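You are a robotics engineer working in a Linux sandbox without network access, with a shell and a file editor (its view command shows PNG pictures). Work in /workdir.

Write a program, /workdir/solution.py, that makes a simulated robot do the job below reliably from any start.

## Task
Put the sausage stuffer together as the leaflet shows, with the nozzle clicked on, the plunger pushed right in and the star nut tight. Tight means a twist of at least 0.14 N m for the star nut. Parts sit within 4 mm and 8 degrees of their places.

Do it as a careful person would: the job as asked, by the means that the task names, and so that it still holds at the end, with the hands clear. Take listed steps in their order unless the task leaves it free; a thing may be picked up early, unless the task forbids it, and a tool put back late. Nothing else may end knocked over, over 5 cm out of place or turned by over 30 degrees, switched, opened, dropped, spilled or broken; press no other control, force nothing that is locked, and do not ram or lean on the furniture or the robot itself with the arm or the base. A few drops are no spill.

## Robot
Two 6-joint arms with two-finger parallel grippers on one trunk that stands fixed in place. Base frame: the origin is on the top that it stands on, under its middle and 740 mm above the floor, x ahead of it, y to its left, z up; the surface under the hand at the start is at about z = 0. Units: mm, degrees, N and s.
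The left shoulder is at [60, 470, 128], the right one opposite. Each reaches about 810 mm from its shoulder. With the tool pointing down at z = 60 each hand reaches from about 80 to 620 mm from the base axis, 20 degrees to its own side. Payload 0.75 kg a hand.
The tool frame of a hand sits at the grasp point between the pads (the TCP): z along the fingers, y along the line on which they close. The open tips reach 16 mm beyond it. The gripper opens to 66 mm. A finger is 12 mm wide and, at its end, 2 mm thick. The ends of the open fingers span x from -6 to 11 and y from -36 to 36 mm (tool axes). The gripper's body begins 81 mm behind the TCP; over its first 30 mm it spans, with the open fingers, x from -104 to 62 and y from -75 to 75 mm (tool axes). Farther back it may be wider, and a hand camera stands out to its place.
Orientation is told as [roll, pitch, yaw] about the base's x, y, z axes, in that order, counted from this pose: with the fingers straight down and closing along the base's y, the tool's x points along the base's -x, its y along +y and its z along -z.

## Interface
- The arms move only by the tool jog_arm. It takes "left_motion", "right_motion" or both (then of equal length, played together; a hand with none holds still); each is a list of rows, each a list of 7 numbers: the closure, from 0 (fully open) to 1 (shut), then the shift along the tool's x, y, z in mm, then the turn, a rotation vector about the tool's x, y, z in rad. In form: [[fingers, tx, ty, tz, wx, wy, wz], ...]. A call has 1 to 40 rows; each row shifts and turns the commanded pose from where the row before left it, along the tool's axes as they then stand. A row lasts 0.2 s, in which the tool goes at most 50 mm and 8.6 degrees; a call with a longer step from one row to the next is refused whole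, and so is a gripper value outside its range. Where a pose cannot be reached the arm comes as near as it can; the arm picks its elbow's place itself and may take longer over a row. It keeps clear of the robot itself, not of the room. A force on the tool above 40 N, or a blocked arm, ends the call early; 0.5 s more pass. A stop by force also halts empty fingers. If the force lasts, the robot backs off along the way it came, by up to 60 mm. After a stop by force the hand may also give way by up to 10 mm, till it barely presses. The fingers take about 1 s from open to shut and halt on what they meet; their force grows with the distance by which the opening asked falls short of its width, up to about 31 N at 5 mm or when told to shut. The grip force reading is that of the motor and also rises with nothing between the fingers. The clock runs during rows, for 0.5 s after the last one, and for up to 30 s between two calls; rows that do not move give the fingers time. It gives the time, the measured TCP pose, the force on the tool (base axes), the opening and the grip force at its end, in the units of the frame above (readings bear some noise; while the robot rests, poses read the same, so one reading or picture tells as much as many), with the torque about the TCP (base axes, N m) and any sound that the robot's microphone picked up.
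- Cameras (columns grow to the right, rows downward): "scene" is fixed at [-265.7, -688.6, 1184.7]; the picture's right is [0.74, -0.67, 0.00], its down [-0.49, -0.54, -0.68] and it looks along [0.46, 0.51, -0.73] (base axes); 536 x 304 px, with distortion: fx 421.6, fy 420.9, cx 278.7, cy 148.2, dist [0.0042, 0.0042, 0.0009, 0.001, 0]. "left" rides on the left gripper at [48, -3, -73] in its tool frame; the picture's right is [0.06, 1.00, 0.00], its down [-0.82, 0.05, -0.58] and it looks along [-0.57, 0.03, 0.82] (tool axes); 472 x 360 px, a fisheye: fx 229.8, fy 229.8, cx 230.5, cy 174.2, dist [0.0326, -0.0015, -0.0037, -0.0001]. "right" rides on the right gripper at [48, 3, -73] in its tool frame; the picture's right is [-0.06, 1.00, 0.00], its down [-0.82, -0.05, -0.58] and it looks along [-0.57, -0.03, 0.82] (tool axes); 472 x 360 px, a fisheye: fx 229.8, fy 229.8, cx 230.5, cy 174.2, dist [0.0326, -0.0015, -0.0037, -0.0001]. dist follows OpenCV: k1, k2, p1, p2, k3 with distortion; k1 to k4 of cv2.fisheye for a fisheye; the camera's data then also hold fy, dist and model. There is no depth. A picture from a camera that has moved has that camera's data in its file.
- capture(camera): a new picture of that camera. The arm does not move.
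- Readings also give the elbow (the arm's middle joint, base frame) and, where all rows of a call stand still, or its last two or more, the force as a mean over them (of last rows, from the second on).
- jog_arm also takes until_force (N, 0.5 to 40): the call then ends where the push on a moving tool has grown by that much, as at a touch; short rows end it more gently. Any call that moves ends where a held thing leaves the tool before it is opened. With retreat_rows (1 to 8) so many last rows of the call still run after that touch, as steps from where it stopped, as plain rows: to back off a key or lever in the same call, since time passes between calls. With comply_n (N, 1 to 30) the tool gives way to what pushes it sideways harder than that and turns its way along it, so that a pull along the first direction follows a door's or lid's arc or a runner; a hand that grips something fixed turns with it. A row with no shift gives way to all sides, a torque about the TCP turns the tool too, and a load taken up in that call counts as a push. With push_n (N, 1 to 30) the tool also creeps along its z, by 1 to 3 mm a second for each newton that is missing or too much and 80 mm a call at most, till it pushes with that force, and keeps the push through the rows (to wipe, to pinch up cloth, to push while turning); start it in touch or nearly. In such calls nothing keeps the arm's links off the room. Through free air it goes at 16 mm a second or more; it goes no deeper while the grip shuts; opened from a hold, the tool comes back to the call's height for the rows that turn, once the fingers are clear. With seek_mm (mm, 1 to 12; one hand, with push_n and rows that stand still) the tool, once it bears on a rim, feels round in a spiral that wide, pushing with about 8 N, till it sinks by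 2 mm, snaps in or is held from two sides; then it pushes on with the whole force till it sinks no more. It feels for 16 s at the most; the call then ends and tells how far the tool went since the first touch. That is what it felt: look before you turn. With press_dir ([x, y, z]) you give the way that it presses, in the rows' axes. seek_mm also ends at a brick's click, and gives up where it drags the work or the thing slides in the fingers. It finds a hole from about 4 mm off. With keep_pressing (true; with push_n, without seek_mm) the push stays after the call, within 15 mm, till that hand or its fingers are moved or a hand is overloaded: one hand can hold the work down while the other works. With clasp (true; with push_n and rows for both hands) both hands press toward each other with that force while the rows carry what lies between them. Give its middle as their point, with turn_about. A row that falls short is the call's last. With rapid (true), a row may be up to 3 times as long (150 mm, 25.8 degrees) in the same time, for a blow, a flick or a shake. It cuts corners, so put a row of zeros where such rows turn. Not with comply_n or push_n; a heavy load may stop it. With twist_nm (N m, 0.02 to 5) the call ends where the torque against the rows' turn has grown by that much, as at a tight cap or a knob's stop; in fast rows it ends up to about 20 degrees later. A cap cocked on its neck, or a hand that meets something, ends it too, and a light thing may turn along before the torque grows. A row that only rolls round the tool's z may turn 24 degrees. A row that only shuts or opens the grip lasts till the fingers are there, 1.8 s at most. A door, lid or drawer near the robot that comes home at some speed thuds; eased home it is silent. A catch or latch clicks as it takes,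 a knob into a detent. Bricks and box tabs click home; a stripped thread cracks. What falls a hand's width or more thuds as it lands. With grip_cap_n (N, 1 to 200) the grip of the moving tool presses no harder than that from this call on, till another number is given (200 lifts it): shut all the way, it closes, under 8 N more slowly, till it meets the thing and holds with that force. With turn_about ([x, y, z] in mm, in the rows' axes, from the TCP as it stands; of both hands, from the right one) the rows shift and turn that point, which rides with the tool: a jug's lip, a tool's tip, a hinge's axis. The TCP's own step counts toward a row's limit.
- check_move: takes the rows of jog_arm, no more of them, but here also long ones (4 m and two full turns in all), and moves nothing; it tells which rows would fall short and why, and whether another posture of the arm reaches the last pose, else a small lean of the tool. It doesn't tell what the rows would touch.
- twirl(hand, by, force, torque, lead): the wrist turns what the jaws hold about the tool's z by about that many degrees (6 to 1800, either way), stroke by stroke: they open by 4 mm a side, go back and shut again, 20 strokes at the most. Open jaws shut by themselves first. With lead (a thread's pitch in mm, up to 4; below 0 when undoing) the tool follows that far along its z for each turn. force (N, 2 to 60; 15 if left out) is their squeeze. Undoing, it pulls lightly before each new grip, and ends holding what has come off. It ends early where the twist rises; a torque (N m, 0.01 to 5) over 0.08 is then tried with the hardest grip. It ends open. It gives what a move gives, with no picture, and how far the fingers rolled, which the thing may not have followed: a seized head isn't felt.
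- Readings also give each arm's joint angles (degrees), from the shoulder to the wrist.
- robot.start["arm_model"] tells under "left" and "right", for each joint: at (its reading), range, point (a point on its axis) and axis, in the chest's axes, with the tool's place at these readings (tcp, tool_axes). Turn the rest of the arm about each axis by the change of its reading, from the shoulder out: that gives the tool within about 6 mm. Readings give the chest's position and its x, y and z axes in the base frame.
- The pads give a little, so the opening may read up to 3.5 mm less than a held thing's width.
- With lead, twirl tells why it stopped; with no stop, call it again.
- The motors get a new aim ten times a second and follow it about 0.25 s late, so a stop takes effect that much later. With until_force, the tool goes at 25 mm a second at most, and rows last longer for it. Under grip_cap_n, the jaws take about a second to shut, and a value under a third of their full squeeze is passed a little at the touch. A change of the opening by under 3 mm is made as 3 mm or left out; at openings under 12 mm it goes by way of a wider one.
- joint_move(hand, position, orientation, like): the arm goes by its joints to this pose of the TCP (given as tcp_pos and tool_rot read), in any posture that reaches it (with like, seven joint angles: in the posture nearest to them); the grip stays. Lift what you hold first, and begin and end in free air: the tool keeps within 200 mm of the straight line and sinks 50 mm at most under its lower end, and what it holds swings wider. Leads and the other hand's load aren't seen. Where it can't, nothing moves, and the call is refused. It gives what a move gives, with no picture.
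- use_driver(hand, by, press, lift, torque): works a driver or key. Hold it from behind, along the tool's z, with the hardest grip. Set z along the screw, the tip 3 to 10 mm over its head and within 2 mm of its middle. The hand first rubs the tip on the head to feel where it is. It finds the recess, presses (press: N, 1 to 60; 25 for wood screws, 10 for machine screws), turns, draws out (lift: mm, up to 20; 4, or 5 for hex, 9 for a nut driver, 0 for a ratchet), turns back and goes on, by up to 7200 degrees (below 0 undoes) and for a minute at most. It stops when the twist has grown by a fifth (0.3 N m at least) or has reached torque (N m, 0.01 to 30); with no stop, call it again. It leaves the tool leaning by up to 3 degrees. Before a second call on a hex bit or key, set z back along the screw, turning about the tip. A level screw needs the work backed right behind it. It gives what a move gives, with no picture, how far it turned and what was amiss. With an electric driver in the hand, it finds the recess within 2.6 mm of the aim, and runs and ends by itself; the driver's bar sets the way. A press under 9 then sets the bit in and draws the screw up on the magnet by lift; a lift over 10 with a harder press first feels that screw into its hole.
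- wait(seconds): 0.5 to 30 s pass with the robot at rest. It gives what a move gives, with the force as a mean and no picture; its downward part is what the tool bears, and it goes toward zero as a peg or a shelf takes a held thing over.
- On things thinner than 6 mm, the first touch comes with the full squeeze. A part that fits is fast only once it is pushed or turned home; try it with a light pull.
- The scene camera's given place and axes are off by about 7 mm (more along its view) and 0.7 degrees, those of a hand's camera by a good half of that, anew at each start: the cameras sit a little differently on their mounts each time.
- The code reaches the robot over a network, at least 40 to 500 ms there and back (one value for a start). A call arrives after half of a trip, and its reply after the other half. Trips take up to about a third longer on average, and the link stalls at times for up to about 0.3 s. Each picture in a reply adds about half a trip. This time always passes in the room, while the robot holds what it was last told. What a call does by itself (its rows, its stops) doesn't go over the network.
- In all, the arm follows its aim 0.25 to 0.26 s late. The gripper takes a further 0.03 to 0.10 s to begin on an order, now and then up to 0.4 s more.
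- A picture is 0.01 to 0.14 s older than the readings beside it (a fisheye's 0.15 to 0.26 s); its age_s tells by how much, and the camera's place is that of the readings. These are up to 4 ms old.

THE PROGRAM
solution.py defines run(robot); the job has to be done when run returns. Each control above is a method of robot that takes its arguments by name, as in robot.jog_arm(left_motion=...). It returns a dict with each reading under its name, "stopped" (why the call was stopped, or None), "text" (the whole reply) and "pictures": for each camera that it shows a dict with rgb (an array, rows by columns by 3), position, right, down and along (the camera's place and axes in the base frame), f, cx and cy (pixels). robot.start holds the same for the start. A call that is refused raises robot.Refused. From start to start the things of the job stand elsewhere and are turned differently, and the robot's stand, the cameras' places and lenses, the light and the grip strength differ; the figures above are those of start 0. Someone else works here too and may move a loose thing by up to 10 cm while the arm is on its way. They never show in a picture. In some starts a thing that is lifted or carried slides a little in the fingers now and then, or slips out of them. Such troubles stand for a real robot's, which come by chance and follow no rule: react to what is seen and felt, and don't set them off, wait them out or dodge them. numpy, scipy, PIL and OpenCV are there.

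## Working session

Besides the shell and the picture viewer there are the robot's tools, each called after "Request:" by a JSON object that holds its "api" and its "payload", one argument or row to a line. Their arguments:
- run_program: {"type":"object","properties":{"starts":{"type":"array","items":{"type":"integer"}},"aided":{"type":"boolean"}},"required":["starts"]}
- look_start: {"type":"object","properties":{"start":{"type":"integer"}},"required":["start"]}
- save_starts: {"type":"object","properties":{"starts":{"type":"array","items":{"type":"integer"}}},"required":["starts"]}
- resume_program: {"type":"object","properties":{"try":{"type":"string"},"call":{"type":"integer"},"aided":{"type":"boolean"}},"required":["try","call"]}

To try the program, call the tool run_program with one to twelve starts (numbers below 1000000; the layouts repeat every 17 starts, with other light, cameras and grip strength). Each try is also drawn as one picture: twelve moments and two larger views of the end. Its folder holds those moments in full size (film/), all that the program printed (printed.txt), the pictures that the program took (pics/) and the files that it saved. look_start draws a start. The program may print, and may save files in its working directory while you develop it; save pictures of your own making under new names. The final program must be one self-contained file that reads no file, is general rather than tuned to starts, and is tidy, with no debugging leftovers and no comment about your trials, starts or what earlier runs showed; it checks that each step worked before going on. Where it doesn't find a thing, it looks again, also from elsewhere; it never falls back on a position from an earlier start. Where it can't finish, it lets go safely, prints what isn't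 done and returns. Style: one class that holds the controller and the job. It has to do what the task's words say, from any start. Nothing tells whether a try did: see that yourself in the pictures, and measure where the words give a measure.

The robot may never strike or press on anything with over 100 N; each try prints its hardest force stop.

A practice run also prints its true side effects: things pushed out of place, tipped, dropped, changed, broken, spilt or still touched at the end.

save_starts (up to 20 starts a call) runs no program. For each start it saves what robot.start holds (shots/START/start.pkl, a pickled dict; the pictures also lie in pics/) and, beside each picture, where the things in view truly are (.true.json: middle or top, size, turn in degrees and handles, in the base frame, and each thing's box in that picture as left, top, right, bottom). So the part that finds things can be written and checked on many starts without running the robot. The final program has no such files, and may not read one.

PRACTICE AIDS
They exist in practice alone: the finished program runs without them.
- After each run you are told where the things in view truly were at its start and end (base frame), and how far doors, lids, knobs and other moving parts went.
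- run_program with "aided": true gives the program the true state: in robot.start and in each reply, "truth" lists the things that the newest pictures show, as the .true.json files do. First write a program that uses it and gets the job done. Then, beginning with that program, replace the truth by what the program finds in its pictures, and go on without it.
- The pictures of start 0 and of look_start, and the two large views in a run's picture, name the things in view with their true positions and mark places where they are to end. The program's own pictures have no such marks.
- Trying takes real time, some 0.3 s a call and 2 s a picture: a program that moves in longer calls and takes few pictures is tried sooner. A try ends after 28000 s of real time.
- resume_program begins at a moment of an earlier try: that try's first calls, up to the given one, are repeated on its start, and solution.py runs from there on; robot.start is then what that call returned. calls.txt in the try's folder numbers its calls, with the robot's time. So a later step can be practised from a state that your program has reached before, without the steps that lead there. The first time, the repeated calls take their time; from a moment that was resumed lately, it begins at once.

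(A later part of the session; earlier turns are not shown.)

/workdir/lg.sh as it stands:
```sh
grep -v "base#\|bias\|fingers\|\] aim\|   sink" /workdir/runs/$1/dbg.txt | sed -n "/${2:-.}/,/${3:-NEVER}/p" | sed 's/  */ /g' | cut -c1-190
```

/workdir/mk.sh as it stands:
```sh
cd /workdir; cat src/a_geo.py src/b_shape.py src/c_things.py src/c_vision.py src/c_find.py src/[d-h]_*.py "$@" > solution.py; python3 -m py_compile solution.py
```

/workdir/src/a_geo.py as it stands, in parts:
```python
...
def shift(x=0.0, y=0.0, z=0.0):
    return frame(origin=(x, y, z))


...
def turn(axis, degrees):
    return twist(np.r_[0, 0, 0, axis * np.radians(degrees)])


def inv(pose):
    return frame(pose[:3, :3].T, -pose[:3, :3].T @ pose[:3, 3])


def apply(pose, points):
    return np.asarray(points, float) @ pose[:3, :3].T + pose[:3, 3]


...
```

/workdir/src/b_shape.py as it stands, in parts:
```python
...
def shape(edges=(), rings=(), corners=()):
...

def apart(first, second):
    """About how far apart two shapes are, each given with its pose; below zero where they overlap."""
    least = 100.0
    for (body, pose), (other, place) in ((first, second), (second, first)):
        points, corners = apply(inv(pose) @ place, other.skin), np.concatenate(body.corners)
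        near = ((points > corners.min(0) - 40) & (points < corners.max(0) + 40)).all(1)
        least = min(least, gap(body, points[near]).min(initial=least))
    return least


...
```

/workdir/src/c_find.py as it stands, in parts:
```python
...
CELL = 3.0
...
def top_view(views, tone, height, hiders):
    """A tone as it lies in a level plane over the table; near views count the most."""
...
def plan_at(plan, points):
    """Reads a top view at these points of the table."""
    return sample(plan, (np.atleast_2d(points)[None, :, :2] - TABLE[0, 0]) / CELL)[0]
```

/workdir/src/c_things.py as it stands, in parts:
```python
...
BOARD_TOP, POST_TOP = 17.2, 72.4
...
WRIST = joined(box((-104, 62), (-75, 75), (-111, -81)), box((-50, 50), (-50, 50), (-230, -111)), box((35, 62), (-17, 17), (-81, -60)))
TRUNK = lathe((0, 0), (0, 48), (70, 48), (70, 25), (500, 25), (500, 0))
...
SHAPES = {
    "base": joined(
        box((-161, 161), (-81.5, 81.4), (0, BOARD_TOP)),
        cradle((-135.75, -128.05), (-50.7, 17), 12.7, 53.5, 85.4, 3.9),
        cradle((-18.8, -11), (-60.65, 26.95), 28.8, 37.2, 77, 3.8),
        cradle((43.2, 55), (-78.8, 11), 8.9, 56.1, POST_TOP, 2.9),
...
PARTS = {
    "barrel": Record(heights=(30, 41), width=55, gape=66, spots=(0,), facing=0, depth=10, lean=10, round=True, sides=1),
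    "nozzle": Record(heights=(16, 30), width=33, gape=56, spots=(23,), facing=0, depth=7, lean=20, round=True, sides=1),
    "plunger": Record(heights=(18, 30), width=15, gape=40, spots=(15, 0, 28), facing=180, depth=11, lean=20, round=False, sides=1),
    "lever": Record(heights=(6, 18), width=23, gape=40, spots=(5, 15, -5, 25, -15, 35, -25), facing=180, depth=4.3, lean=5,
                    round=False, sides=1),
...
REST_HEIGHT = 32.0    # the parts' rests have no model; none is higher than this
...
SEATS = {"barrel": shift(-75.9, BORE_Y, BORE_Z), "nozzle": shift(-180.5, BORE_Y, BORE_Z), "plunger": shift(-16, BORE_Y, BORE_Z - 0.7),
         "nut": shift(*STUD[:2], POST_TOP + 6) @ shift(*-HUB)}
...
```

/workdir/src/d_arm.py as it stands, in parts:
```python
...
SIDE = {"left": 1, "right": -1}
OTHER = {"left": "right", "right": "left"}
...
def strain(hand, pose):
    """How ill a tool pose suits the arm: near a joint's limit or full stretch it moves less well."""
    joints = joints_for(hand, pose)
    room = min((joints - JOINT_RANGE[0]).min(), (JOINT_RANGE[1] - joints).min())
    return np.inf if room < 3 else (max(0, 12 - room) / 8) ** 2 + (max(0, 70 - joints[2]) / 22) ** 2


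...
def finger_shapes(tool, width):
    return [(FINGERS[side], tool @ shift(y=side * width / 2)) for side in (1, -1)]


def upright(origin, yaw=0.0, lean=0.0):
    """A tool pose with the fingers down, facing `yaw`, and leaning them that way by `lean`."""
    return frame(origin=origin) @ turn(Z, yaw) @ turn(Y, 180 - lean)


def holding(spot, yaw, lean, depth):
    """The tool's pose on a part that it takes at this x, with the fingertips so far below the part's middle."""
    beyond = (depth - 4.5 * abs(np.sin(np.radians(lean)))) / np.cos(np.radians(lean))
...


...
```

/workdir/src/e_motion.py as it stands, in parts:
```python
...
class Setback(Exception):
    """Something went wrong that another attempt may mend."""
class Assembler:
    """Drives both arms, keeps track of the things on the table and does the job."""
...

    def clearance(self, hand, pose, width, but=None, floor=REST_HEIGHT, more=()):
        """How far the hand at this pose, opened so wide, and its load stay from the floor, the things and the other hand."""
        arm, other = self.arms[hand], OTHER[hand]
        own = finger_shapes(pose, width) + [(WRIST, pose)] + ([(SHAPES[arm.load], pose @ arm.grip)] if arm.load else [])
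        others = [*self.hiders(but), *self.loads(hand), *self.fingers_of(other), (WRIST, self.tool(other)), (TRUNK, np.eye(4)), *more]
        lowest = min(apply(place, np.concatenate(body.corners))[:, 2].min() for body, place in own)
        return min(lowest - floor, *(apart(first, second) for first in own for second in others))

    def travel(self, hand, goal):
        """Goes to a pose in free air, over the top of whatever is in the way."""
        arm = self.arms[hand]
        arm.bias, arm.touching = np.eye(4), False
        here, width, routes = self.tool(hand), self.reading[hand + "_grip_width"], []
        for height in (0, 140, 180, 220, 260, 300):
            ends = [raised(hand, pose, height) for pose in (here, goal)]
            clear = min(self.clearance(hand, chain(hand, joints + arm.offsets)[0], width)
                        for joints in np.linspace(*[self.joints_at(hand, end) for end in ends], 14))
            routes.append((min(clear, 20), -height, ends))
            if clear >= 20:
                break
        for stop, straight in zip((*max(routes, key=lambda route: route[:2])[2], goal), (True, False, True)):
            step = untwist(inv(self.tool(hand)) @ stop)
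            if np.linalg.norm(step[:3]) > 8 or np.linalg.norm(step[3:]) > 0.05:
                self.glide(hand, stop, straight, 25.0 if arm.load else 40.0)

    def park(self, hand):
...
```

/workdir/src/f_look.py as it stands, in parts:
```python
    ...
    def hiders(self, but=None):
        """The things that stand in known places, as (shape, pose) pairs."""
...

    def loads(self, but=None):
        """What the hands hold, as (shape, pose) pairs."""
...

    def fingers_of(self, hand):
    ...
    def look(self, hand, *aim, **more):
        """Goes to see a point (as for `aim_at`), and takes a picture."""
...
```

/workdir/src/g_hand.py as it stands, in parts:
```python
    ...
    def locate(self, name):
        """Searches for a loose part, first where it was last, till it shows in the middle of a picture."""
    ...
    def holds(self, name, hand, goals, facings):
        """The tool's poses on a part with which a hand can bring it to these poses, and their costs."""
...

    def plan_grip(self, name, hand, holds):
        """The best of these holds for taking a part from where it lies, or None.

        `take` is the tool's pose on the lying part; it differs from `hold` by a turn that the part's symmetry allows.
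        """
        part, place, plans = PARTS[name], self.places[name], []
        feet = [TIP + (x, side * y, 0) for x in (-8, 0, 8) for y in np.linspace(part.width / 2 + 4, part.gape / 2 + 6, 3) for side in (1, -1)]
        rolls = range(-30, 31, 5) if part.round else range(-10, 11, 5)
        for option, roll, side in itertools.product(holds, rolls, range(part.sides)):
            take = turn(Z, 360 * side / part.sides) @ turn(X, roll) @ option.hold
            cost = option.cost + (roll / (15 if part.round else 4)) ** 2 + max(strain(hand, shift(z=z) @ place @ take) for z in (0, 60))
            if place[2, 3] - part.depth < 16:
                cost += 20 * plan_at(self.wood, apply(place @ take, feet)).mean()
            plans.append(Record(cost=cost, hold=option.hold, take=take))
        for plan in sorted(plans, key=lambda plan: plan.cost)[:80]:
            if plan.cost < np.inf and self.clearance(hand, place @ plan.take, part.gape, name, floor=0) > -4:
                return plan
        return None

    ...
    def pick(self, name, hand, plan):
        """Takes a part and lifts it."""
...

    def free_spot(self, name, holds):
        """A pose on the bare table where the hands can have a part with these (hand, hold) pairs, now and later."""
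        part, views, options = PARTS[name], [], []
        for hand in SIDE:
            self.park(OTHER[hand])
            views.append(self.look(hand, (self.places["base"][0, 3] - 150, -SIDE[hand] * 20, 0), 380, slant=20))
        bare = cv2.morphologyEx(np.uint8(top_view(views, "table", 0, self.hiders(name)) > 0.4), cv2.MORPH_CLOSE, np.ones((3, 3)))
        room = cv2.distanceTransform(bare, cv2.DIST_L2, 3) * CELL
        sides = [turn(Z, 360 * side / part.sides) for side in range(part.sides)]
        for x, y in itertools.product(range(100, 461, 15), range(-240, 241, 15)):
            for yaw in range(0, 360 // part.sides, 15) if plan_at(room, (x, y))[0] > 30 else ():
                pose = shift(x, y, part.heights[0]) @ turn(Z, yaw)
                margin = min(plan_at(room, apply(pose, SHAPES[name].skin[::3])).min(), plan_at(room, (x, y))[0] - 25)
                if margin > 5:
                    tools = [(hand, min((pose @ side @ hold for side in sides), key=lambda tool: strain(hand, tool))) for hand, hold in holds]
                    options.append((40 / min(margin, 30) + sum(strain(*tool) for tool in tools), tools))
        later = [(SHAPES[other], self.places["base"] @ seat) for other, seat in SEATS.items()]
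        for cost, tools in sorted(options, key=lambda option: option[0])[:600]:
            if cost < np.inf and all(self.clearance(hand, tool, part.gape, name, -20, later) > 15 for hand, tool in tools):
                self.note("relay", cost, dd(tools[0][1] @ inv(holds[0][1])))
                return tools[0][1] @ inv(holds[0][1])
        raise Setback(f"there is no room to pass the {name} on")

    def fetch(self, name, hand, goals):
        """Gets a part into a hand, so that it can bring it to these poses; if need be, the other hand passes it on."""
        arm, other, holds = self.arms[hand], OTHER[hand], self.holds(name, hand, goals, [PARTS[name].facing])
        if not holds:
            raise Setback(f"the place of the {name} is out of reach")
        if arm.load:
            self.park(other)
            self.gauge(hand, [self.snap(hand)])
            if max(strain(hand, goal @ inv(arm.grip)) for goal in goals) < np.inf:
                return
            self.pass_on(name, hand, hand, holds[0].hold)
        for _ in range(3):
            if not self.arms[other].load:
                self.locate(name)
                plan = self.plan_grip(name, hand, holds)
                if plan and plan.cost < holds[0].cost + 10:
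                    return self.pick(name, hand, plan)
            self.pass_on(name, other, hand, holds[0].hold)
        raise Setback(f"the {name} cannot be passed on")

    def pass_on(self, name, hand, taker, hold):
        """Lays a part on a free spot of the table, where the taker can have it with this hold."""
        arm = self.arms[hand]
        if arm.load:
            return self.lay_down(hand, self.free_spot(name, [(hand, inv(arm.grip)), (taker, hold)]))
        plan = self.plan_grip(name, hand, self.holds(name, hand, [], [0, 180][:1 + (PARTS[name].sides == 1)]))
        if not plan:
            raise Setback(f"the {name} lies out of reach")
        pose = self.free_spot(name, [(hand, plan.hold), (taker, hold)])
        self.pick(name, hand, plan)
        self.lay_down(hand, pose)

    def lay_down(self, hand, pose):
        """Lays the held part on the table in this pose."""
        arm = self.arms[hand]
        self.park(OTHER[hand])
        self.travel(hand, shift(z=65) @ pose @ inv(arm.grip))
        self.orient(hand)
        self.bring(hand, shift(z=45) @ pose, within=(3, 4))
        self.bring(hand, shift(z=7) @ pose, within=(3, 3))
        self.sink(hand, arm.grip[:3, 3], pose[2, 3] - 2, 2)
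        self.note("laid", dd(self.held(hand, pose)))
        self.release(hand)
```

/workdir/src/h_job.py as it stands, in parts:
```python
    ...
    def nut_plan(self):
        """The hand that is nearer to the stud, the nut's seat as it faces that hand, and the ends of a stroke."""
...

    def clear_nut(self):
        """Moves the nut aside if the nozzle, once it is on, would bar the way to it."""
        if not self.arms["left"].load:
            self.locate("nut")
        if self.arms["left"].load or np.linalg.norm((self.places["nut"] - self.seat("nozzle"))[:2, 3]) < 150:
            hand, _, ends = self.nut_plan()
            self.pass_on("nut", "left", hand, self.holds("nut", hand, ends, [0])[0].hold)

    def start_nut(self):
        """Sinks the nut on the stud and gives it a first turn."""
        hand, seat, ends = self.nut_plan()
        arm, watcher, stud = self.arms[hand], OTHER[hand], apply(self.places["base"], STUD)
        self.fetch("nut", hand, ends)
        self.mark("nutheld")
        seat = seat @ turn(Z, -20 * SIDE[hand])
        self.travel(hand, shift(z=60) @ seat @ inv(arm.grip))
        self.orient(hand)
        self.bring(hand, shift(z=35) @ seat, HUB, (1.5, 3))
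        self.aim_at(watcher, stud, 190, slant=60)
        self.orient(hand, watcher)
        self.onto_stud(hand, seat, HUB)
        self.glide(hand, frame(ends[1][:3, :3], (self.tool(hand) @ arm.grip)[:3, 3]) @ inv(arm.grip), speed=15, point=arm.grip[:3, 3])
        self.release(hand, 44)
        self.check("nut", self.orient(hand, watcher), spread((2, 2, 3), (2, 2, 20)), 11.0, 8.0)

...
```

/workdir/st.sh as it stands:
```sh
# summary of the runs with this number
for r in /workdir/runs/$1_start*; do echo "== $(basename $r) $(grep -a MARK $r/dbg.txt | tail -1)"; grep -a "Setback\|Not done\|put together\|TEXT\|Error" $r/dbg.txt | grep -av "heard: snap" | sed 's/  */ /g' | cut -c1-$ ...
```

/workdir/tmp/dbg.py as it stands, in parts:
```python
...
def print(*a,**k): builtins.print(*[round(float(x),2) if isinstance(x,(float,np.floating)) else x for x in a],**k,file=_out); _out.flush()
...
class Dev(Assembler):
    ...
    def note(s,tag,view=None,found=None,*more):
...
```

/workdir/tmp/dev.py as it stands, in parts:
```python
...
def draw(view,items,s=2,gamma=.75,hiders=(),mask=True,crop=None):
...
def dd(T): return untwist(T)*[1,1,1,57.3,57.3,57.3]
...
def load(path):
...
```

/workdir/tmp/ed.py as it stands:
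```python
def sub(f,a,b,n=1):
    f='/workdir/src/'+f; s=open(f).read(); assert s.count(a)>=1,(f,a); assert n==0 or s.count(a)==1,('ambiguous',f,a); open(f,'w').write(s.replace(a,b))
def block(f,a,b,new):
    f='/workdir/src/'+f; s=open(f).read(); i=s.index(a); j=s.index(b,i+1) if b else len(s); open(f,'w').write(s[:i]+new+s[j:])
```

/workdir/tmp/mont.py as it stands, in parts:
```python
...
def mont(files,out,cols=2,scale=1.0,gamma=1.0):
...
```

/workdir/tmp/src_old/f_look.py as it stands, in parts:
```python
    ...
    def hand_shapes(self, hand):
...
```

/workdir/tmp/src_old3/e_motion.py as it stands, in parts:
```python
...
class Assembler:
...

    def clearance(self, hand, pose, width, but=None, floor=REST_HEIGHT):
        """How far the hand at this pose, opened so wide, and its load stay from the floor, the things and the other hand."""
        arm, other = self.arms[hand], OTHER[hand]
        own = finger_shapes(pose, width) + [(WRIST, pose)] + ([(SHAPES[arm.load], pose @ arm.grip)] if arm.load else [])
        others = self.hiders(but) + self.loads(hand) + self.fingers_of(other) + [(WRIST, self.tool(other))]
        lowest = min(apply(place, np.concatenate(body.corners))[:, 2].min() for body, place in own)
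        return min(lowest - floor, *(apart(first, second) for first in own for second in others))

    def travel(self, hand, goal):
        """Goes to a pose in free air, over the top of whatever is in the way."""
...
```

Request:
{"api": "run_program", "payload": {
  "starts": [15,4,2],
  "aided": true
}}

```text
start 15: the program ran to its end; ended at 527 s after 226 calls; force stops 0; side effects: none; picture: runs/026_start15/film.png
truly, at the start (base frame, mm): stuffer barrel middle [192.0, 80.0, 42.0], turned -22.0 degrees; plunger middle [120.0, -192.0, 33.0], turned -66.0 degrees; stuffer lever middle [467.0, -201.0, 6.0], turned 87.0 degrees; sausage nozzle middle [136.0, 237.0, 30.0], turned -80.0 degrees; star nut middle [440.0, 162.0, 11.0], turned 42.0 degrees; barrel rest middle [189.0, 83.0, 15.0], turned -112.0 degrees; leaflet middle [601.0, 15.0, 133.0], turned -90.0 degrees; plunger rest middle [116.0, -185.0, 14.0], turned -66.0 degrees; nozzle rest middle [138.0, 232.0, 13.0], turned -60.0 degrees; lever rest middle [380.0, -390.0, 8.0], turned 180.0 degrees
truly, at the end (base frame, mm): stuffer barrel middle [321.0, 19.0, 68.0], turned 0.0 degrees; plunger middle [120.0, -192.0, 33.0], turned -66.0 degrees; stuffer lever middle [467.0, -201.0, 6.0], turned 87.0 degrees; sausage nozzle middle [136.0, 237.0, 30.0], turned -80.0 degrees; star nut middle [440.0, 162.0, 11.0], turned 42.0 degrees; lever rest middle [380.0, -390.0, 8.0], turned 180.0 degrees; nozzle rest middle [138.0, 232.0, 13.0], turned -60.0 degrees; meat basin middle [580.0, 480.0, 36.0], turned -90.0 degrees; plunger rest middle [116.0, -185.0, 14.0], turned -66.0 degrees

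start 4: the program ran to its end; ended at 507 s after 228 calls; force stops 0; side effects: none; picture: runs/026_start4/film.png
truly, at the start (base frame, mm): stuffer barrel middle [100.0, 159.0, 42.0], turned 22.0 degrees; plunger middle [123.0, -172.0, 33.0], turned -117.0 degrees; stuffer lever middle [394.0, -205.0, 6.0], turned -175.0 degrees; sausage nozzle middle [195.0, 370.0, 30.0], turned -108.0 degrees; star nut middle [376.0, 300.0, 11.0], turned 18.0 degrees; nozzle rest middle [195.0, 364.0, 13.0], turned -88.0 degrees; leaflet middle [608.0, 157.0, 133.0], turned -90.0 degrees; barrel rest middle [96.0, 159.0, 15.0], turned -68.0 degrees; lever rest middle [380.0, -290.0, 8.0], turned 180.0 degrees
truly, at the end (base frame, mm): stuffer barrel middle [320.0, 118.0, 68.0], turned -179.0 degrees; plunger middle [123.0, -172.0, 33.0], turned -117.0 degrees; stuffer lever middle [394.0, -205.0, 6.0], turned -175.0 degrees; sausage nozzle middle [195.0, 370.0, 30.0], turned -108.0 degrees; star nut middle [376.0, 300.0, 11.0], turned 18.0 degrees; nozzle rest middle [195.0, 364.0, 13.0], turned -88.0 degrees; lever rest middle [380.0, -290.0, 8.0], turned 180.0 degrees; meat basin middle [580.0, 580.0, 36.0], turned -90.0 degrees; plunger rest middle [126.0, -165.0, 14.0], turned -117.0 degrees; barrel rest middle [96.0, 159.0, 15.0], turned -68.0 degrees; leaflet middle [608.0, 157.0, 133.0], turned -90.0 degrees

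start 2: the program ran to its end; ended at 1334 s after 921 calls; force stops 0; side effects: none; picture: runs/026_start2/film.png
truly, at the start (base frame, mm): stuffer barrel middle [192.0, 253.0, 42.0], turned 30.0 degrees; plunger middle [279.0, -96.0, 33.0], turned -53.0 degrees; stuffer lever middle [455.0, -230.0, 8.0], turned -106.0 degrees; sausage nozzle middle [327.0, 401.0, 30.0], turned -75.0 degrees; star nut middle [550.0, 393.0, 11.0], turned -100.0 degrees; barrel rest middle [188.0, 253.0, 15.0], turned -60.0 degrees; nozzle rest middle [330.0, 397.0, 13.0], turned -55.0 degrees; leaflet middle [691.0, 198.0, 133.0], turned -92.0 degrees
truly, at the end (base frame, mm): stuffer barrel middle [419.0, 219.0, 68.0], turned -1.0 degrees; plunger middle [419.0, 157.0, 68.0], turned -90.0 degrees; stuffer lever middle [399.0, 78.0, 78.0], turned 145.0 degrees; sausage nozzle middle [419.0, 325.0, 68.0], turned -179.0 degrees; star nut middle [490.0, 15.0, 93.0], turned -157.0 degrees; nozzle rest middle [330.0, 397.0, 13.0], turned -55.0 degrees; barrel rest middle [188.0, 253.0, 15.0], turned -60.0 degrees; lever rest middle [495.0, -181.0, 8.0], turned -161.0 degrees; plunger rest middle [275.0, -90.0, 14.0], turned -53.0 degrees
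```

```bash
cd /workdir; sh st.sh 026 200; tail -qn1 runs/026*/dbg.txt; grep -a MARK runs/026_start2/dbg.txt; sed -n 1,50p runs/026_start2/prof.txt | cut -c1-130; sh lg.sh 026_start15 "MARK fit_barrel" | head -20
```

```text
== 026_start15 MARK fit_barrel call 129 t=264
Setback while moving the nut aside: there is no room to pass the nut on
Setback while moving the nut aside: there is no room to pass the nut on
Setback while moving the nut aside: there is no room to pass the nut on
Setback while moving the nut aside: there is no room to pass the nut on
Setback while moving the nut aside: there is no room to pass the nut on
Setback while moving the nut aside: there is no room to pass the nut on
Not done: moving the nut aside, clicking the nozzle on, checking the nozzle, putting the plunger in, pushing the plunger right in, putting the lever on, starting the nut, tightening the nut
== 026_start2 MARK tighten_nut call 920 t=1329
Setback while seating the barrel: the barrel's collar rests on the cradle
Setback while starting the nut: the nut has moved
The stuffer is put together.
== 026_start4 MARK fit_barrel call 132 t=253
Setback while moving the nut aside: there is no room to pass the nut on
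Setback while moving the nut aside: there is no room to pass the nut on
Setback while moving the nut aside: there is no room to pass the nut on
Setback while moving the nut aside: there is no room to pass the nut on
Setback while moving the nut aside: there is no room to pass the nut on
Setback while moving the nut aside: there is no room to pass the nut on
Not done: moving the nut aside, clicking the nozzle on, checking the nozzle, putting the plunger in, pushing the plunger right in, putting the lever on, starting the nut, tightening the nut
cpu 74.66 rss MB 450.36
cpu 119.37 rss MB 465.43
cpu 75.23 rss MB 455.12
MARK find_base call 50 t=92
MARK survey call 66 t=120
MARK fit_barrel call 168 t=240
MARK clear_nut call 215 t=321
MARK fit_nozzle call 260 t=380
MARK check_nozzle call 263 t=384
MARK plungerheld call 290 t=423
MARK fit_plunger call 368 t=499
MARK push_plunger call 393 t=532
MARK leverheld call 478 t=668
MARK fit_lever call 580 t=761
MARK nutheld call 625 t=834
MARK start_nut call 706 t=911
MARK tighten_nut call 920 t=1329
         38883321 function calls (38361389 primitive calls) in 1087.136 seconds

   Ordered by: cumulative time
   List reduced from 564 to 70 due to restriction <70>

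   ncalls  tottime  percall  cumtime  percall filename:lineno(function)
        1    0.000    0.000 1087.136 1087.136 solution.py:1460(run)
       12    0.000    0.000 1087.118   90.593 solution.py:1478(attempt)
      921    0.030    0.000  965.511    1.048 solution.py:1526(g)
     5621  962.189    0.171  962.189    0.171 {built-in method select.select}
      549    0.066    0.000  668.794    1.218 solution.py:702(drive)
      272    0.060    0.000  496.808    1.826 solution.py:719(glide)
        1    0.004    0.004  309.754  309.754 solution.py:1419(tighten_nut)
        7    0.001    0.000  233.146   33.307 solution.py:1155(fetch)
      116    0.006    0.000  219.390    1.891 solution.py:1427(swing_to)
       92    0.019    0.000  202.397    2.200 solution.py:799(travel)
      135    0.014    0.000  200.717    1.487 solution.py:1553(snap)
      135    0.025    0.000  200.657    1.486 solution.py:864(snap)
        1    0.000    0.000  191.646  191.646 solution.py:1363(fit_lever)
        8    0.004    0.000  155.591   19.449 solution.py:1059(pick)
       34    0.004    0.000  140.573    4.135 solution.py:920(look)
        2    0.000    0.000  123.364   61.682 solution.py:1402(start_nut)
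        2    0.003    0.001  123.140   61.570 solution.py:1175(pass_on)
       39    0.002    0.000  115.456    2.960 solution.py:991(orient)
       80    0.028    0.000  115.147    1.439 solution.py:741(settle)
        2    0.000    0.000  107.421   53.711 solution.py:1340(onto_stud)
      101    0.003    0.000  105.369    1.043 solution.py:1016(fingers)
        2    0.001    0.000  101.261   50.631 solution.py:1217(fit_barrel)
       25    0.001    0.000   99.258    3.970 solution.py:1107(bring)
        1    0.001    0.001   88.719   88.719 solution.py:1277(fit_plunger)
       37    0.007    0.000   88.263    2.385 solution.py:905(aim_at)
        1    0.000    0.000   74.092   74.092 solution.py:928(find_base)
        1    0.000    0.000   68.906   68.906 solution.py:1394(clear_nut)
        8    0.001    0.000   63.500    7.938 solution.py:966(locate)
      282    0.010    0.000   55.364    0.196 solution.py:450(match)
        1    0.000    0.000   54.398   54.398 solution.py:1249(fit_nozzle)
       33    0.001    0.000   51.224    1.552 solution.py:1050(spot)
        2    0.000    0.000   47.181   23.591 solution.py:1187(lay_down)
       37    0.000    0.000   41.776    1.129 solution.py:816(park)
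       10    0.004    0.000   39.884    3.988 solution.py:770(sink)
       16    0.003    0.000   38.005    2.375 solution.py:569(search)
        1    0.000    0.000   36.947   36.947 solution.py:954(survey)
      564    0.342    0.001   32.675    0.058 solution.py:397(fit)
        2    0.066    0.033   32.449   16.224 solution.py:1132(free_spot)
        7    0.000    0.000   30.070    4.296 solution.py:1115(release)
       94    0.007    0.000   29.950    0.319 solution.py:885(sight_base)
     5168    0.420    0.000   29.387    0.006 solution.py:380(edge_terms)
MARK fit_barrel call 129 t=264
 located#30 s0.77 w28 l0.99 [439.3 158.7 10.7] ypr 8.3 0.1 -0.1 nut
Setback while moving the nut aside: there is no room to pass the nut on
 located#33 s0.77 w28 l0.98 [438.8 158.6 10.9] ypr 7.5 0.1 -0.1 nut
Setback while moving the nut aside: there is no room to pass the nut on
 located#36 s0.76 w28 l0.98 [438.8 158.7 10.8] ypr 7.3 0.1 -0.1 nut
Setback while moving the nut aside: there is no room to pass the nut on
 located#39 s0.75 w25 l0.98 [439.3 158.3 10.3] ypr 10.1 0.6 -0.8 nut
Setback while moving the nut aside: there is no room to pass the nut on
 located#42 s0.76 w28 l0.99 [440.9 159.4 11.6] ypr 7.9 0.0 -0.1 nut
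Setback while moving the nut aside: there is no room to pass the nut on
 located#45 s0.74 w27 l0.98 [438.9 158.6 10.7] ypr 7.2 0.1 -0.1 nut
Setback while moving the nut aside: there is no room to pass the nut on
Not done: moving the nut aside, clicking the nozzle on, checking the nozzle, putting the plunger in, pushing the plunger right in, putting the lever on, starting the nut, tightening the nut
cpu 74.66 rss MB 450.36
```

```bash
cd /workdir; cat > tmp/w2.py <<'E'
exec(open('/workdir/tmp/dev.py').read())
ims=[]
for r in sys.argv[1:]:
    d=load(f'/workdir/runs/{r}/log.pkl'); vs=d['views'][-2:]
    a=Assembler.__new__(Assembler); a.places=d['places']; a.arms=d['arms']; a.reading=d['calls'][-1][3]; a.note=print
    m=top_view(vs,'table',0,a.hiders('nut')); im=cv2.cvtColor(np.uint8(np.clip(m,0,1)*255),cv2.COLOR_GRAY2BGR)
    for x in range(100,700,100): im[:,int((x-30)/3)]=(0,0,255)
    for y in range(-500,600,100): im[int((y+600)/3)]=(0,0,255) if y else (0,255,0)
    ims.append(cv2.resize(np.ascontiguousarray(im[60:-80].transpose(1,0,2)[::-1,::-1]),None,fx=2,fy=2))
    ims+= [cv2.resize(draw(v,[],1),ims[-1].shape[1::-1]) for v in vs]
    it=iter(vs); a.park=lambda h:None; a.look=lambda *x,**k:next(it)
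    hand,_,ends=a.nut_plan(); hold=a.holds('nut',hand,ends,[0])[0].hold
    c=a.clearance; log=[]
    def cl(h,t,*x):
        v=c(h,t,*x); log.append((h,t[:3,3].round(),round(v,1))); return v
    a.clearance=cl
    try: print(a.free_spot('nut',[('left',hold),(hand,hold)]))
    except Setback as e: print(e)
    print(len(log),log[:10])
mont(ims,'/workdir/tmp/a.png',3)
E
python3 tmp/w2.py 026_start15 026_start4
```

```text
there is no room to pass the nut on
52 [('left', array([204., -30.,  24.]), np.float64(-9.9)), ('left', array([189., -30.,  24.]), np.float64(-9.2)), ('left', array([204., -45.,  24.]), np.float64(-10.6)), ('left', array([204., -30.,  24.]), np.float64(-10.2)), ('left', array([189., -30.,  24.]), np.float64(-8.7)), ('left', array([204., -31.,  24.]), np.float64(-8.1)), ('left', array([204., -46.,  24.]), np.float64(-10.1)), ('left', array([204., -45.,  24.]), np.float64(-9.4)), ('left', array([204., -15.,  24.]), np.float64(-8.5)), ('left', array([204., -60.,  24.]), np.float64(-10.3))]
there is no room to pass the nut on
98 [('left', array([204.,  -0.,  24.]), np.float64(-10.3)), ('left', array([204., -15.,  24.]), np.float64(-10.8)), ('left', array([204.,  15.,  24.]), np.float64(-11.0)), ('left', array([204., -30.,  24.]), np.float64(-9.4)), ('left', array([204.,  30.,  24.]), np.float64(-9.5)), ('left', array([204., -15.,  24.]), np.float64(-9.9)), ('left', array([204.,  14.,  24.]), np.float64(-9.6)), ('left', array([204.,  45.,  24.]), np.float64(-10.4)), ('left', array([204.,  -0.,  24.]), np.float64(-10.0)), ('left', array([204.,  -1.,  24.]), np.float64(-9.7))]
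```

View /workdir/tmp/a.png

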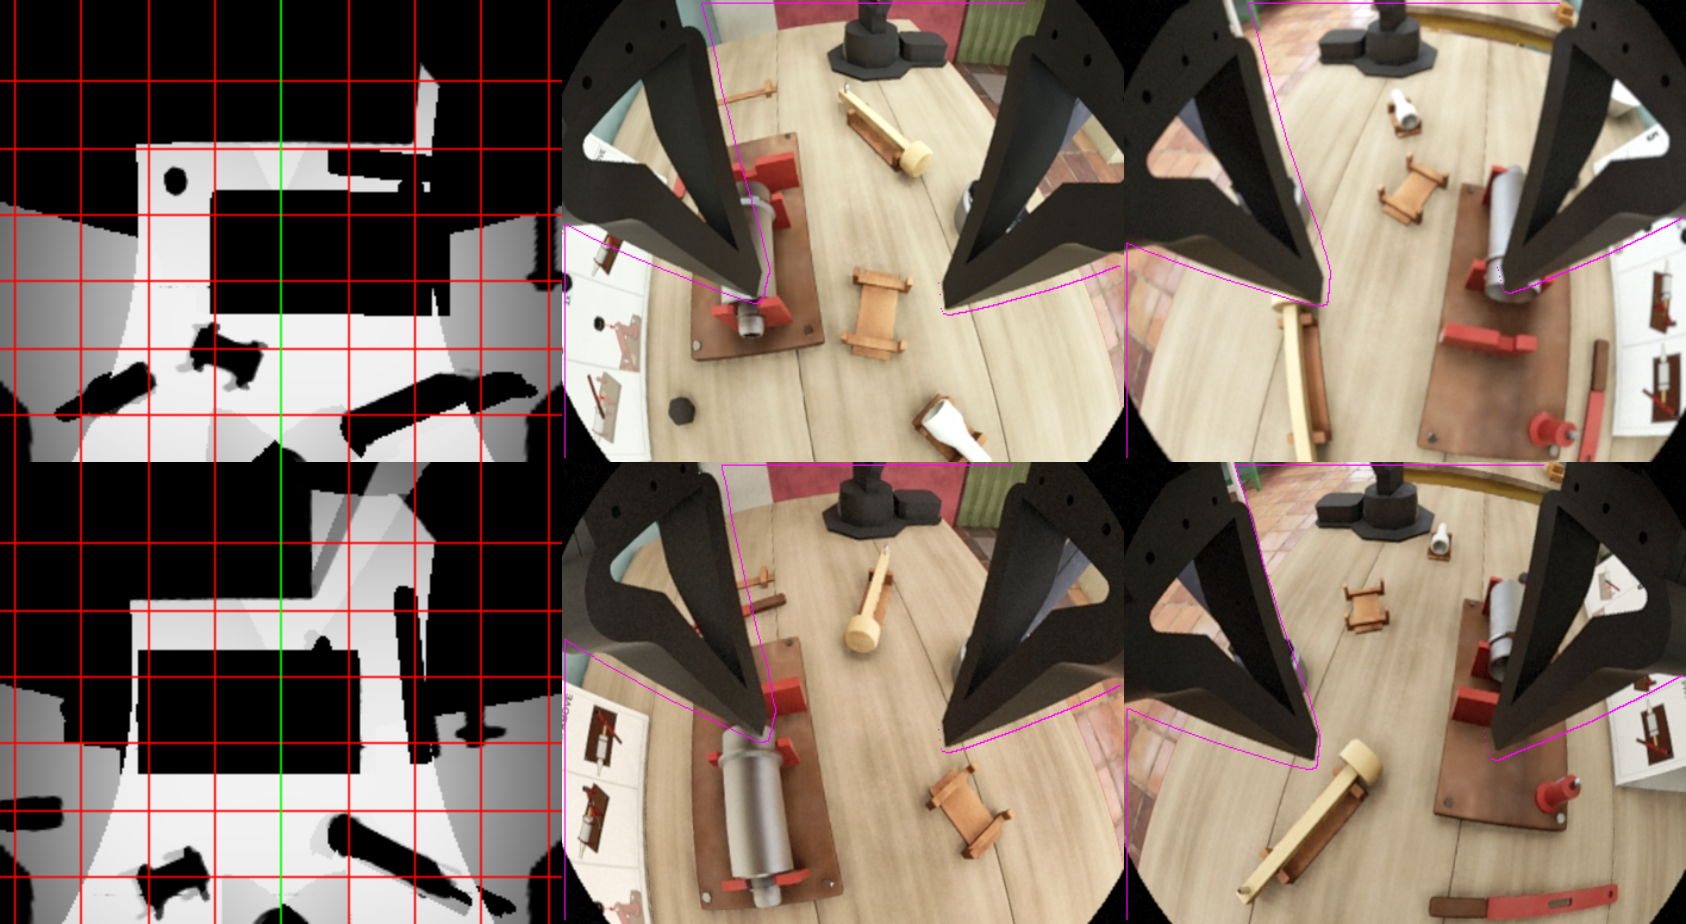

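```bash
cd /workdir; cat >> tmp/w2.py <<'E'
tool=shift(204,0,11)@turn(Z,-75)@hold
for n,p in list(a.places.items())+[('s_'+o,a.places['base']@s) for o,s in SEATS.items()]:
    print(n,p[:3,3],[round(apart(o,(SHAPES[n.replace('s_','')],p)),1) for o in finger_shapes(tool,50)+[(WRIST,tool)]])
print([round(apart(o,(TRUNK,np.eye(4))),1) for o in finger_shapes(tool,50)+[(WRIST,tool)]], a.tool('right')[:3,3],a.tool('left')[:3,3])
E
python3 tmp/w2.py 026_start4
```

```text
there is no room to pass the nut on
98 [('left', array([204.,  -0.,  24.]), np.float64(-10.3)), ('left', array([204., -15.,  24.]), np.float64(-10.8)), ('left', array([204.,  15.,  24.]), np.float64(-11.0)), ('left', array([204., -30.,  24.]), np.float64(-9.4)), ('left', array([204.,  30.,  24.]), np.float64(-9.5)), ('left', array([204., -15.,  24.]), np.float64(-9.9)), ('left', array([204.,  14.,  24.]), np.float64(-9.6)), ('left', array([204.,  45.,  24.]), np.float64(-10.4)), ('left', array([204.,  -0.,  24.]), np.float64(-10.0)), ('left', array([204.,  -1.,  24.]), np.float64(-9.7))]
base [338.94  46.66   2.78] [np.float64(7.4), 100.0, np.float64(14.9)]
leaflet [531.35 170.34  -5.57] [100.0, 100.0, 100.0]
nozzle [195.59 372.16  28.26] [100.0, 100.0, 100.0]
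plunger [ 126.98 -166.46   31.59] [100.0, np.float64(39.0), 100.0]
lever [ 396.8  -197.14    1.78] [100.0, 100.0, 100.0]
barrel [322.42 122.53  68.37] [np.float64(37.1), 100.0, np.float64(10.1)]
nut [375.1  303.05  11.11] [100.0, 100.0, 100.0]
s_barrel [321.68 122.52  67.92] [np.float64(32.7), 100.0, np.float64(9.7)]
s_nozzle [321.15 227.11  67.85] [100.0, 100.0, 100.0]
s_plunger [321.98  62.62  67.26] [100.0, 100.0, np.float64(29.9)]
s_nut [392.65 -81.01  92.29] [100.0, 100.0, 100.0]
s_lever [303.28 -16.04  78.21] [np.float64(-9.2), np.float64(31.3), np.float64(-3.5)]
[100.0, 100.0, 100.0] [ 299.67 -437.89  258.24] [298.89 441.27 258.97]
```

```bash
cd /workdir; python3 - <<'E'
exec(open('/workdir/tmp/ed.py').read())
sub('d_arm.py','''def upright(''','''def hand_shapes(tool, width):
    return finger_shapes(tool, width) + [(WRIST, tool)]


def upright(''')
sub('b_shape.py','''def apart(first, second):
    """About how far apart two shapes are, each given with its pose; below zero where they overlap."""
    least = 100.0
    for (body, pose), (other, place) in ((first, second), (second, first)):
''','''def apart(firsts, seconds):
    """About how far apart two lists of (shape, pose) pairs are; below zero where they overlap."""
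    least = 100.0
    for (body, pose), (other, place) in (*itertools.product(firsts, seconds), *itertools.product(seconds, firsts)):
''')
block('e_motion.py','    def clearance(','    def travel(','''    def clearance(self, hand, pose, width, but=None, floor=REST_HEIGHT):
        """How far the hand at this pose, opened so wide, and its load stay from the floor, the things and the other hand."""
        arm, other = self.arms[hand], OTHER[hand]
        own = hand_shapes(pose, width) + ([(SHAPES[arm.load], pose @ arm.grip)] if arm.load else [])
        others = [*self.hiders(but), *self.loads(hand), *self.fingers_of(other), (WRIST, self.tool(other)), (TRUNK, np.eye(4))]
        lowest = min(apply(place, np.concatenate(body.corners))[:, 2].min() for body, place in own)
        return min(lowest - floor, apart(own, others))

''')
sub('g_hand.py','''    def plan_grip(self, name, hand, holds):
        """The best of these holds for taking a part from where it lies, or None.
''','''    def plan_grip(self, name, hand, holds, later=()):
        """The best of these holds for taking a part from where it lies, well clear of the `later` things; or None.
''')
sub('g_hand.py','''            if plan.cost < np.inf and self.clearance(hand, place @ plan.take, part.gape, name, floor=0) > -4:
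''','''            tool = place @ plan.take
            if plan.cost < np.inf and apart(hand_shapes(tool, part.gape), later) > 10 and self.clearance(hand, tool, part.gape, name, 0) > -4:
''')
block('g_hand.py','    def free_spot','    def fetch','''    def free_spot(self, name, holds, later=()):
        """A pose on the bare table where the hands can have a part with these (hand, hold) pairs.

        It lies between the arms if both take part, else on that hand's own side. The first hand lays the part there.
        """
        part, views, options = PARTS[name], [], []
        middle = np.array([290, 320 * np.mean([SIDE[hand] for hand, _ in holds]), 0])
        for (hand, _), ahead in zip(holds, (-40, 40)):
            self.park(OTHER[hand])
            views.append(self.look(hand, middle + ahead * X, 380, slant=20))
        bare = cv2.morphologyEx(np.uint8(top_view(views, "table", 0, self.hiders(name)) > 0.4), cv2.MORPH_CLOSE, np.ones((3, 3)))
        room = cv2.distanceTransform(bare, cv2.DIST_L2, 3) * CELL
        sides = [turn(Z, 360 * side / part.sides) for side in range(part.sides)]
        for x, y in middle[:2] + list(itertools.product(range(-150, 196, 15), range(-150, 151, 15))):
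            for yaw in range(0, 360 // part.sides, 15) if plan_at(room, (x, y))[0] > 30 else ():
                pose = shift(x, y, part.heights[0]) @ turn(Z, yaw)
                margin = min(plan_at(room, apply(pose, SHAPES[name].skin[::3])).min(), plan_at(room, (x, y))[0] - 25)
                if margin > 5:
                    tools = [(hand, min((pose @ side @ hold for side in sides), key=lambda tool: strain(hand, tool))) for hand, hold in holds]
                    options.append((40 / margin + sum(strain(*tool) for tool in tools), tools))
        for cost, tools in sorted(options, key=lambda option: option[0])[:600]:
            if cost < np.inf and all(min(apart(hand_shapes(tool, part.gape), later), self.clearance(hand, tool, part.gape, name, -20)) > 12
                                     for hand, tool in tools):
                self.note("relay", cost, dd(tools[0][1] @ inv(holds[0][1])))
                return tools[0][1] @ inv(holds[0][1])
        raise Setback(f"there is no room to lay the {name} down")

''')
block('g_hand.py','    def pass_on','    def lay_down','''    def pass_on(self, name, hand, taker, hold, later=()):
        """Lays a part on a free spot of the table, where the taker can have it with this hold."""
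        arm = self.arms[hand]
        if arm.load:
            return self.lay_down(hand, self.free_spot(name, [(hand, inv(arm.grip)), (taker, hold)], later))
        plan = self.plan_grip(name, hand, self.holds(name, hand, [], [0, 180][:1 + (PARTS[name].sides == 1)]))
        if not plan:
            raise Setback(f"the {name} lies out of reach")
        pose = self.free_spot(name, [(hand, plan.hold), (taker, hold)], later)
        self.pick(name, hand, plan)
        self.lay_down(hand, pose)

''')
block('h_job.py','    def clear_nut','    def start_nut','''    def clear_nut(self):
        """Gets the nut to the side of the hand that is to turn it, before the other parts bar the way."""
        hand, _, ends = self.nut_plan()
        holds = self.holds("nut", hand, ends, [0])
        later = [(SHAPES[name], self.places["base"] @ SEATS[name]) for name in ("nozzle", "plunger", "lever")]
        for _ in range(4):
            carrier = next((side for side in SIDE if self.arms[side].load), None)
            if not carrier:
                self.locate("nut")
                if SIDE[hand] * self.places["nut"][1, 3] > 140 and self.plan_grip("nut", hand, holds, later):
                    return
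                carrier = hand if self.plan_grip("nut", hand, self.holds("nut", hand, [], [0])) else OTHER[hand]
            self.pass_on("nut", carrier, hand, holds[0].hold, later * (carrier == hand))
        raise Setback("the nut finds no place to wait")

''')
E
cat > tmp/w2.py <<'E'
exec(open('/workdir/tmp/dev.py').read())
for r in sys.argv[1:]:
    d=load(f'/workdir/runs/{r}/log.pkl'); vs=d['views'][-2:]
    a=Assembler.__new__(Assembler); a.places=d['places']; a.arms=d['arms']; a.reading=d['calls'][-1][3]; a.note=print
    it=iter(vs); a.park=lambda h:None; a.look=lambda *x,**k:next(it)
    hand,_,ends=a.nut_plan(); hold=a.holds('nut',hand,ends,[0])[0].hold
    c=a.clearance; log=[]
    def cl(h,t,*x):
        v=c(h,t,*x); log.append((h,t[:3,3].round(),round(v,1))); return v
    a.clearance=cl; t=time.time()
    try: print(a.free_spot('nut',[('left',hold),(hand,hold)]))
    except Setback as e: print(e)
    print(time.time()-t,len(log),*log[:10],sep='\n')
E
python3 tmp/w2.py 026_start15 026_start4
```

```text
there is no room to lay the nut down
0.9896817207336426
56
('left', array([199., -30.,  24.]), np.float64(-5.2))
('left', array([199., -45.,  24.]), np.float64(-1.8))
('left', array([199., -30.,  24.]), np.float64(2.0))
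('left', array([199., -31.,  24.]), np.float64(-6.1))
('left', array([199., -45.,  24.]), np.float64(-3.2))
('left', array([199., -46.,  24.]), np.float64(-5.9))
('left', array([199., -60.,  24.]), np.float64(2.0))
('left', array([199., -30.,  24.]), np.float64(-3.8))
('left', array([199., -60.,  24.]), np.float64(-2.7))
('left', array([199., -45.,  24.]), np.float64(-3.8))
relay 10.137959360282677 [485.   0.  11.   0.   0. -60.]
[[  0.5    0.87   0.   485.  ]
 [ -0.87   0.5   -0.     0.  ]
 [ -0.     0.     1.    11.  ]
 [  0.     0.     0.     1.  ]]
1.3041338920593262
84
('left', array([199.,  -0.,  24.]), np.float64(7.0))
('left', array([199., -15.,  24.]), np.float64(-2.4))
('left', array([199.,  15.,  24.]), np.float64(-0.2))
('left', array([199.,  30.,  24.]), np.float64(0.4))
('left', array([199.,  45.,  24.]), np.float64(3.5))
('left', array([199.,  14.,  24.]), np.float64(-1.5))
('left', array([199., -15.,  24.]), np.float64(-7.2))
('left', array([199.,  29.,  24.]), np.float64(1.4))
('left', array([199.,  -0.,  24.]), np.float64(-3.6))
('left', array([199.,  -1.,  24.]), np.float64(-4.0))
```

```bash
cd /workdir; cat > tmp/w3.py <<'E'
exec(open('/workdir/tmp/dev.py').read())
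for r in sys.argv[1:]:
    d=pickle.load(open(f'/workdir/runs/{r}/log.pkl','rb'))
    a=Assembler.__new__(Assembler); a.places=d['places']; a.arms=d['arms']; a.reading=d['calls'][-1][3]; a.note=print
    B=a.places['base']
    pts=[(x,y,11) for x in (155,185,210) for y in (-120,-60,0)]+[apply(B,(x,y,BOARD_TOP+11)) for x,y in ((100,-40),(120,-50),(110,-20))]
    for p in pts:
        out=[]
        for hand in SIDE:
            opts=[]
            for yaw in range(0,360,15):
                for lean in range(0,41,5):
                    t=shift(*p)@turn(Z,yaw)@holding(0,0,lean,5); s=strain(hand,t)
                    if s<5: opts.append((s+((lean-15)/15)**2,yaw,lean,t))
            best=None
            for c,yaw,lean,t in sorted(opts,key=lambda o:o[0]):
                cl=a.clearance(hand,t,50,'nut',-20)
                if cl>10: best=(round(c,1),yaw,lean,round(cl)); break
            out.append(best)
        print(r,np.round(p),out)
E
python3 tmp/w3.py 026_start15 026_start4 | sed 's/np.float64//g'
```

```text
026_start15 [ 155 -120   11] [None, ((0.4), 180, 20, 13)]
026_start15 [155 -60  11] [None, ((0.8), 165, 20, 10)]
026_start15 [155   0  11] [((1.3), 210, 25, 13), ((1.3), 165, 25, 12)]
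026_start15 [ 185 -120   11] [None, ((0.1), 120, 20, 12)]
026_start15 [185 -60  11] [None, ((1.0), 105, 15, 11)]
026_start15 [185   0  11] [None, None]
026_start15 [ 210 -120   11] [None, ((0.7), 60, 15, 11)]
026_start15 [210 -60  11] [None, None]
026_start15 [210   0  11] [None, None]
026_start15 [ 294. -158.   31.] [None, None]
026_start15 [ 284. -178.   31.] [None, None]
026_start15 [ 314. -169.   31.] [None, None]
026_start4 [ 155 -120   11] [None, None]
026_start4 [155 -60  11] [None, None]
026_start4 [155   0  11] [((1.4), 180, 25, 10), ((1.4), 180, 25, 10)]
026_start4 [ 185 -120   11] [None, None]
026_start4 [185 -60  11] [None, None]
026_start4 [185   0  11] [None, None]
026_start4 [ 210 -120   11] [None, (0.0, 135, 15, 10)]
026_start4 [210 -60  11] [None, ((2.1), 30, 0, 12)]
026_start4 [210   0  11] [None, None]
026_start4 [299. -54.  31.] [None, None]
026_start4 [290. -74.  31.] [None, None]
026_start4 [319. -63.  31.] [None, None]
```

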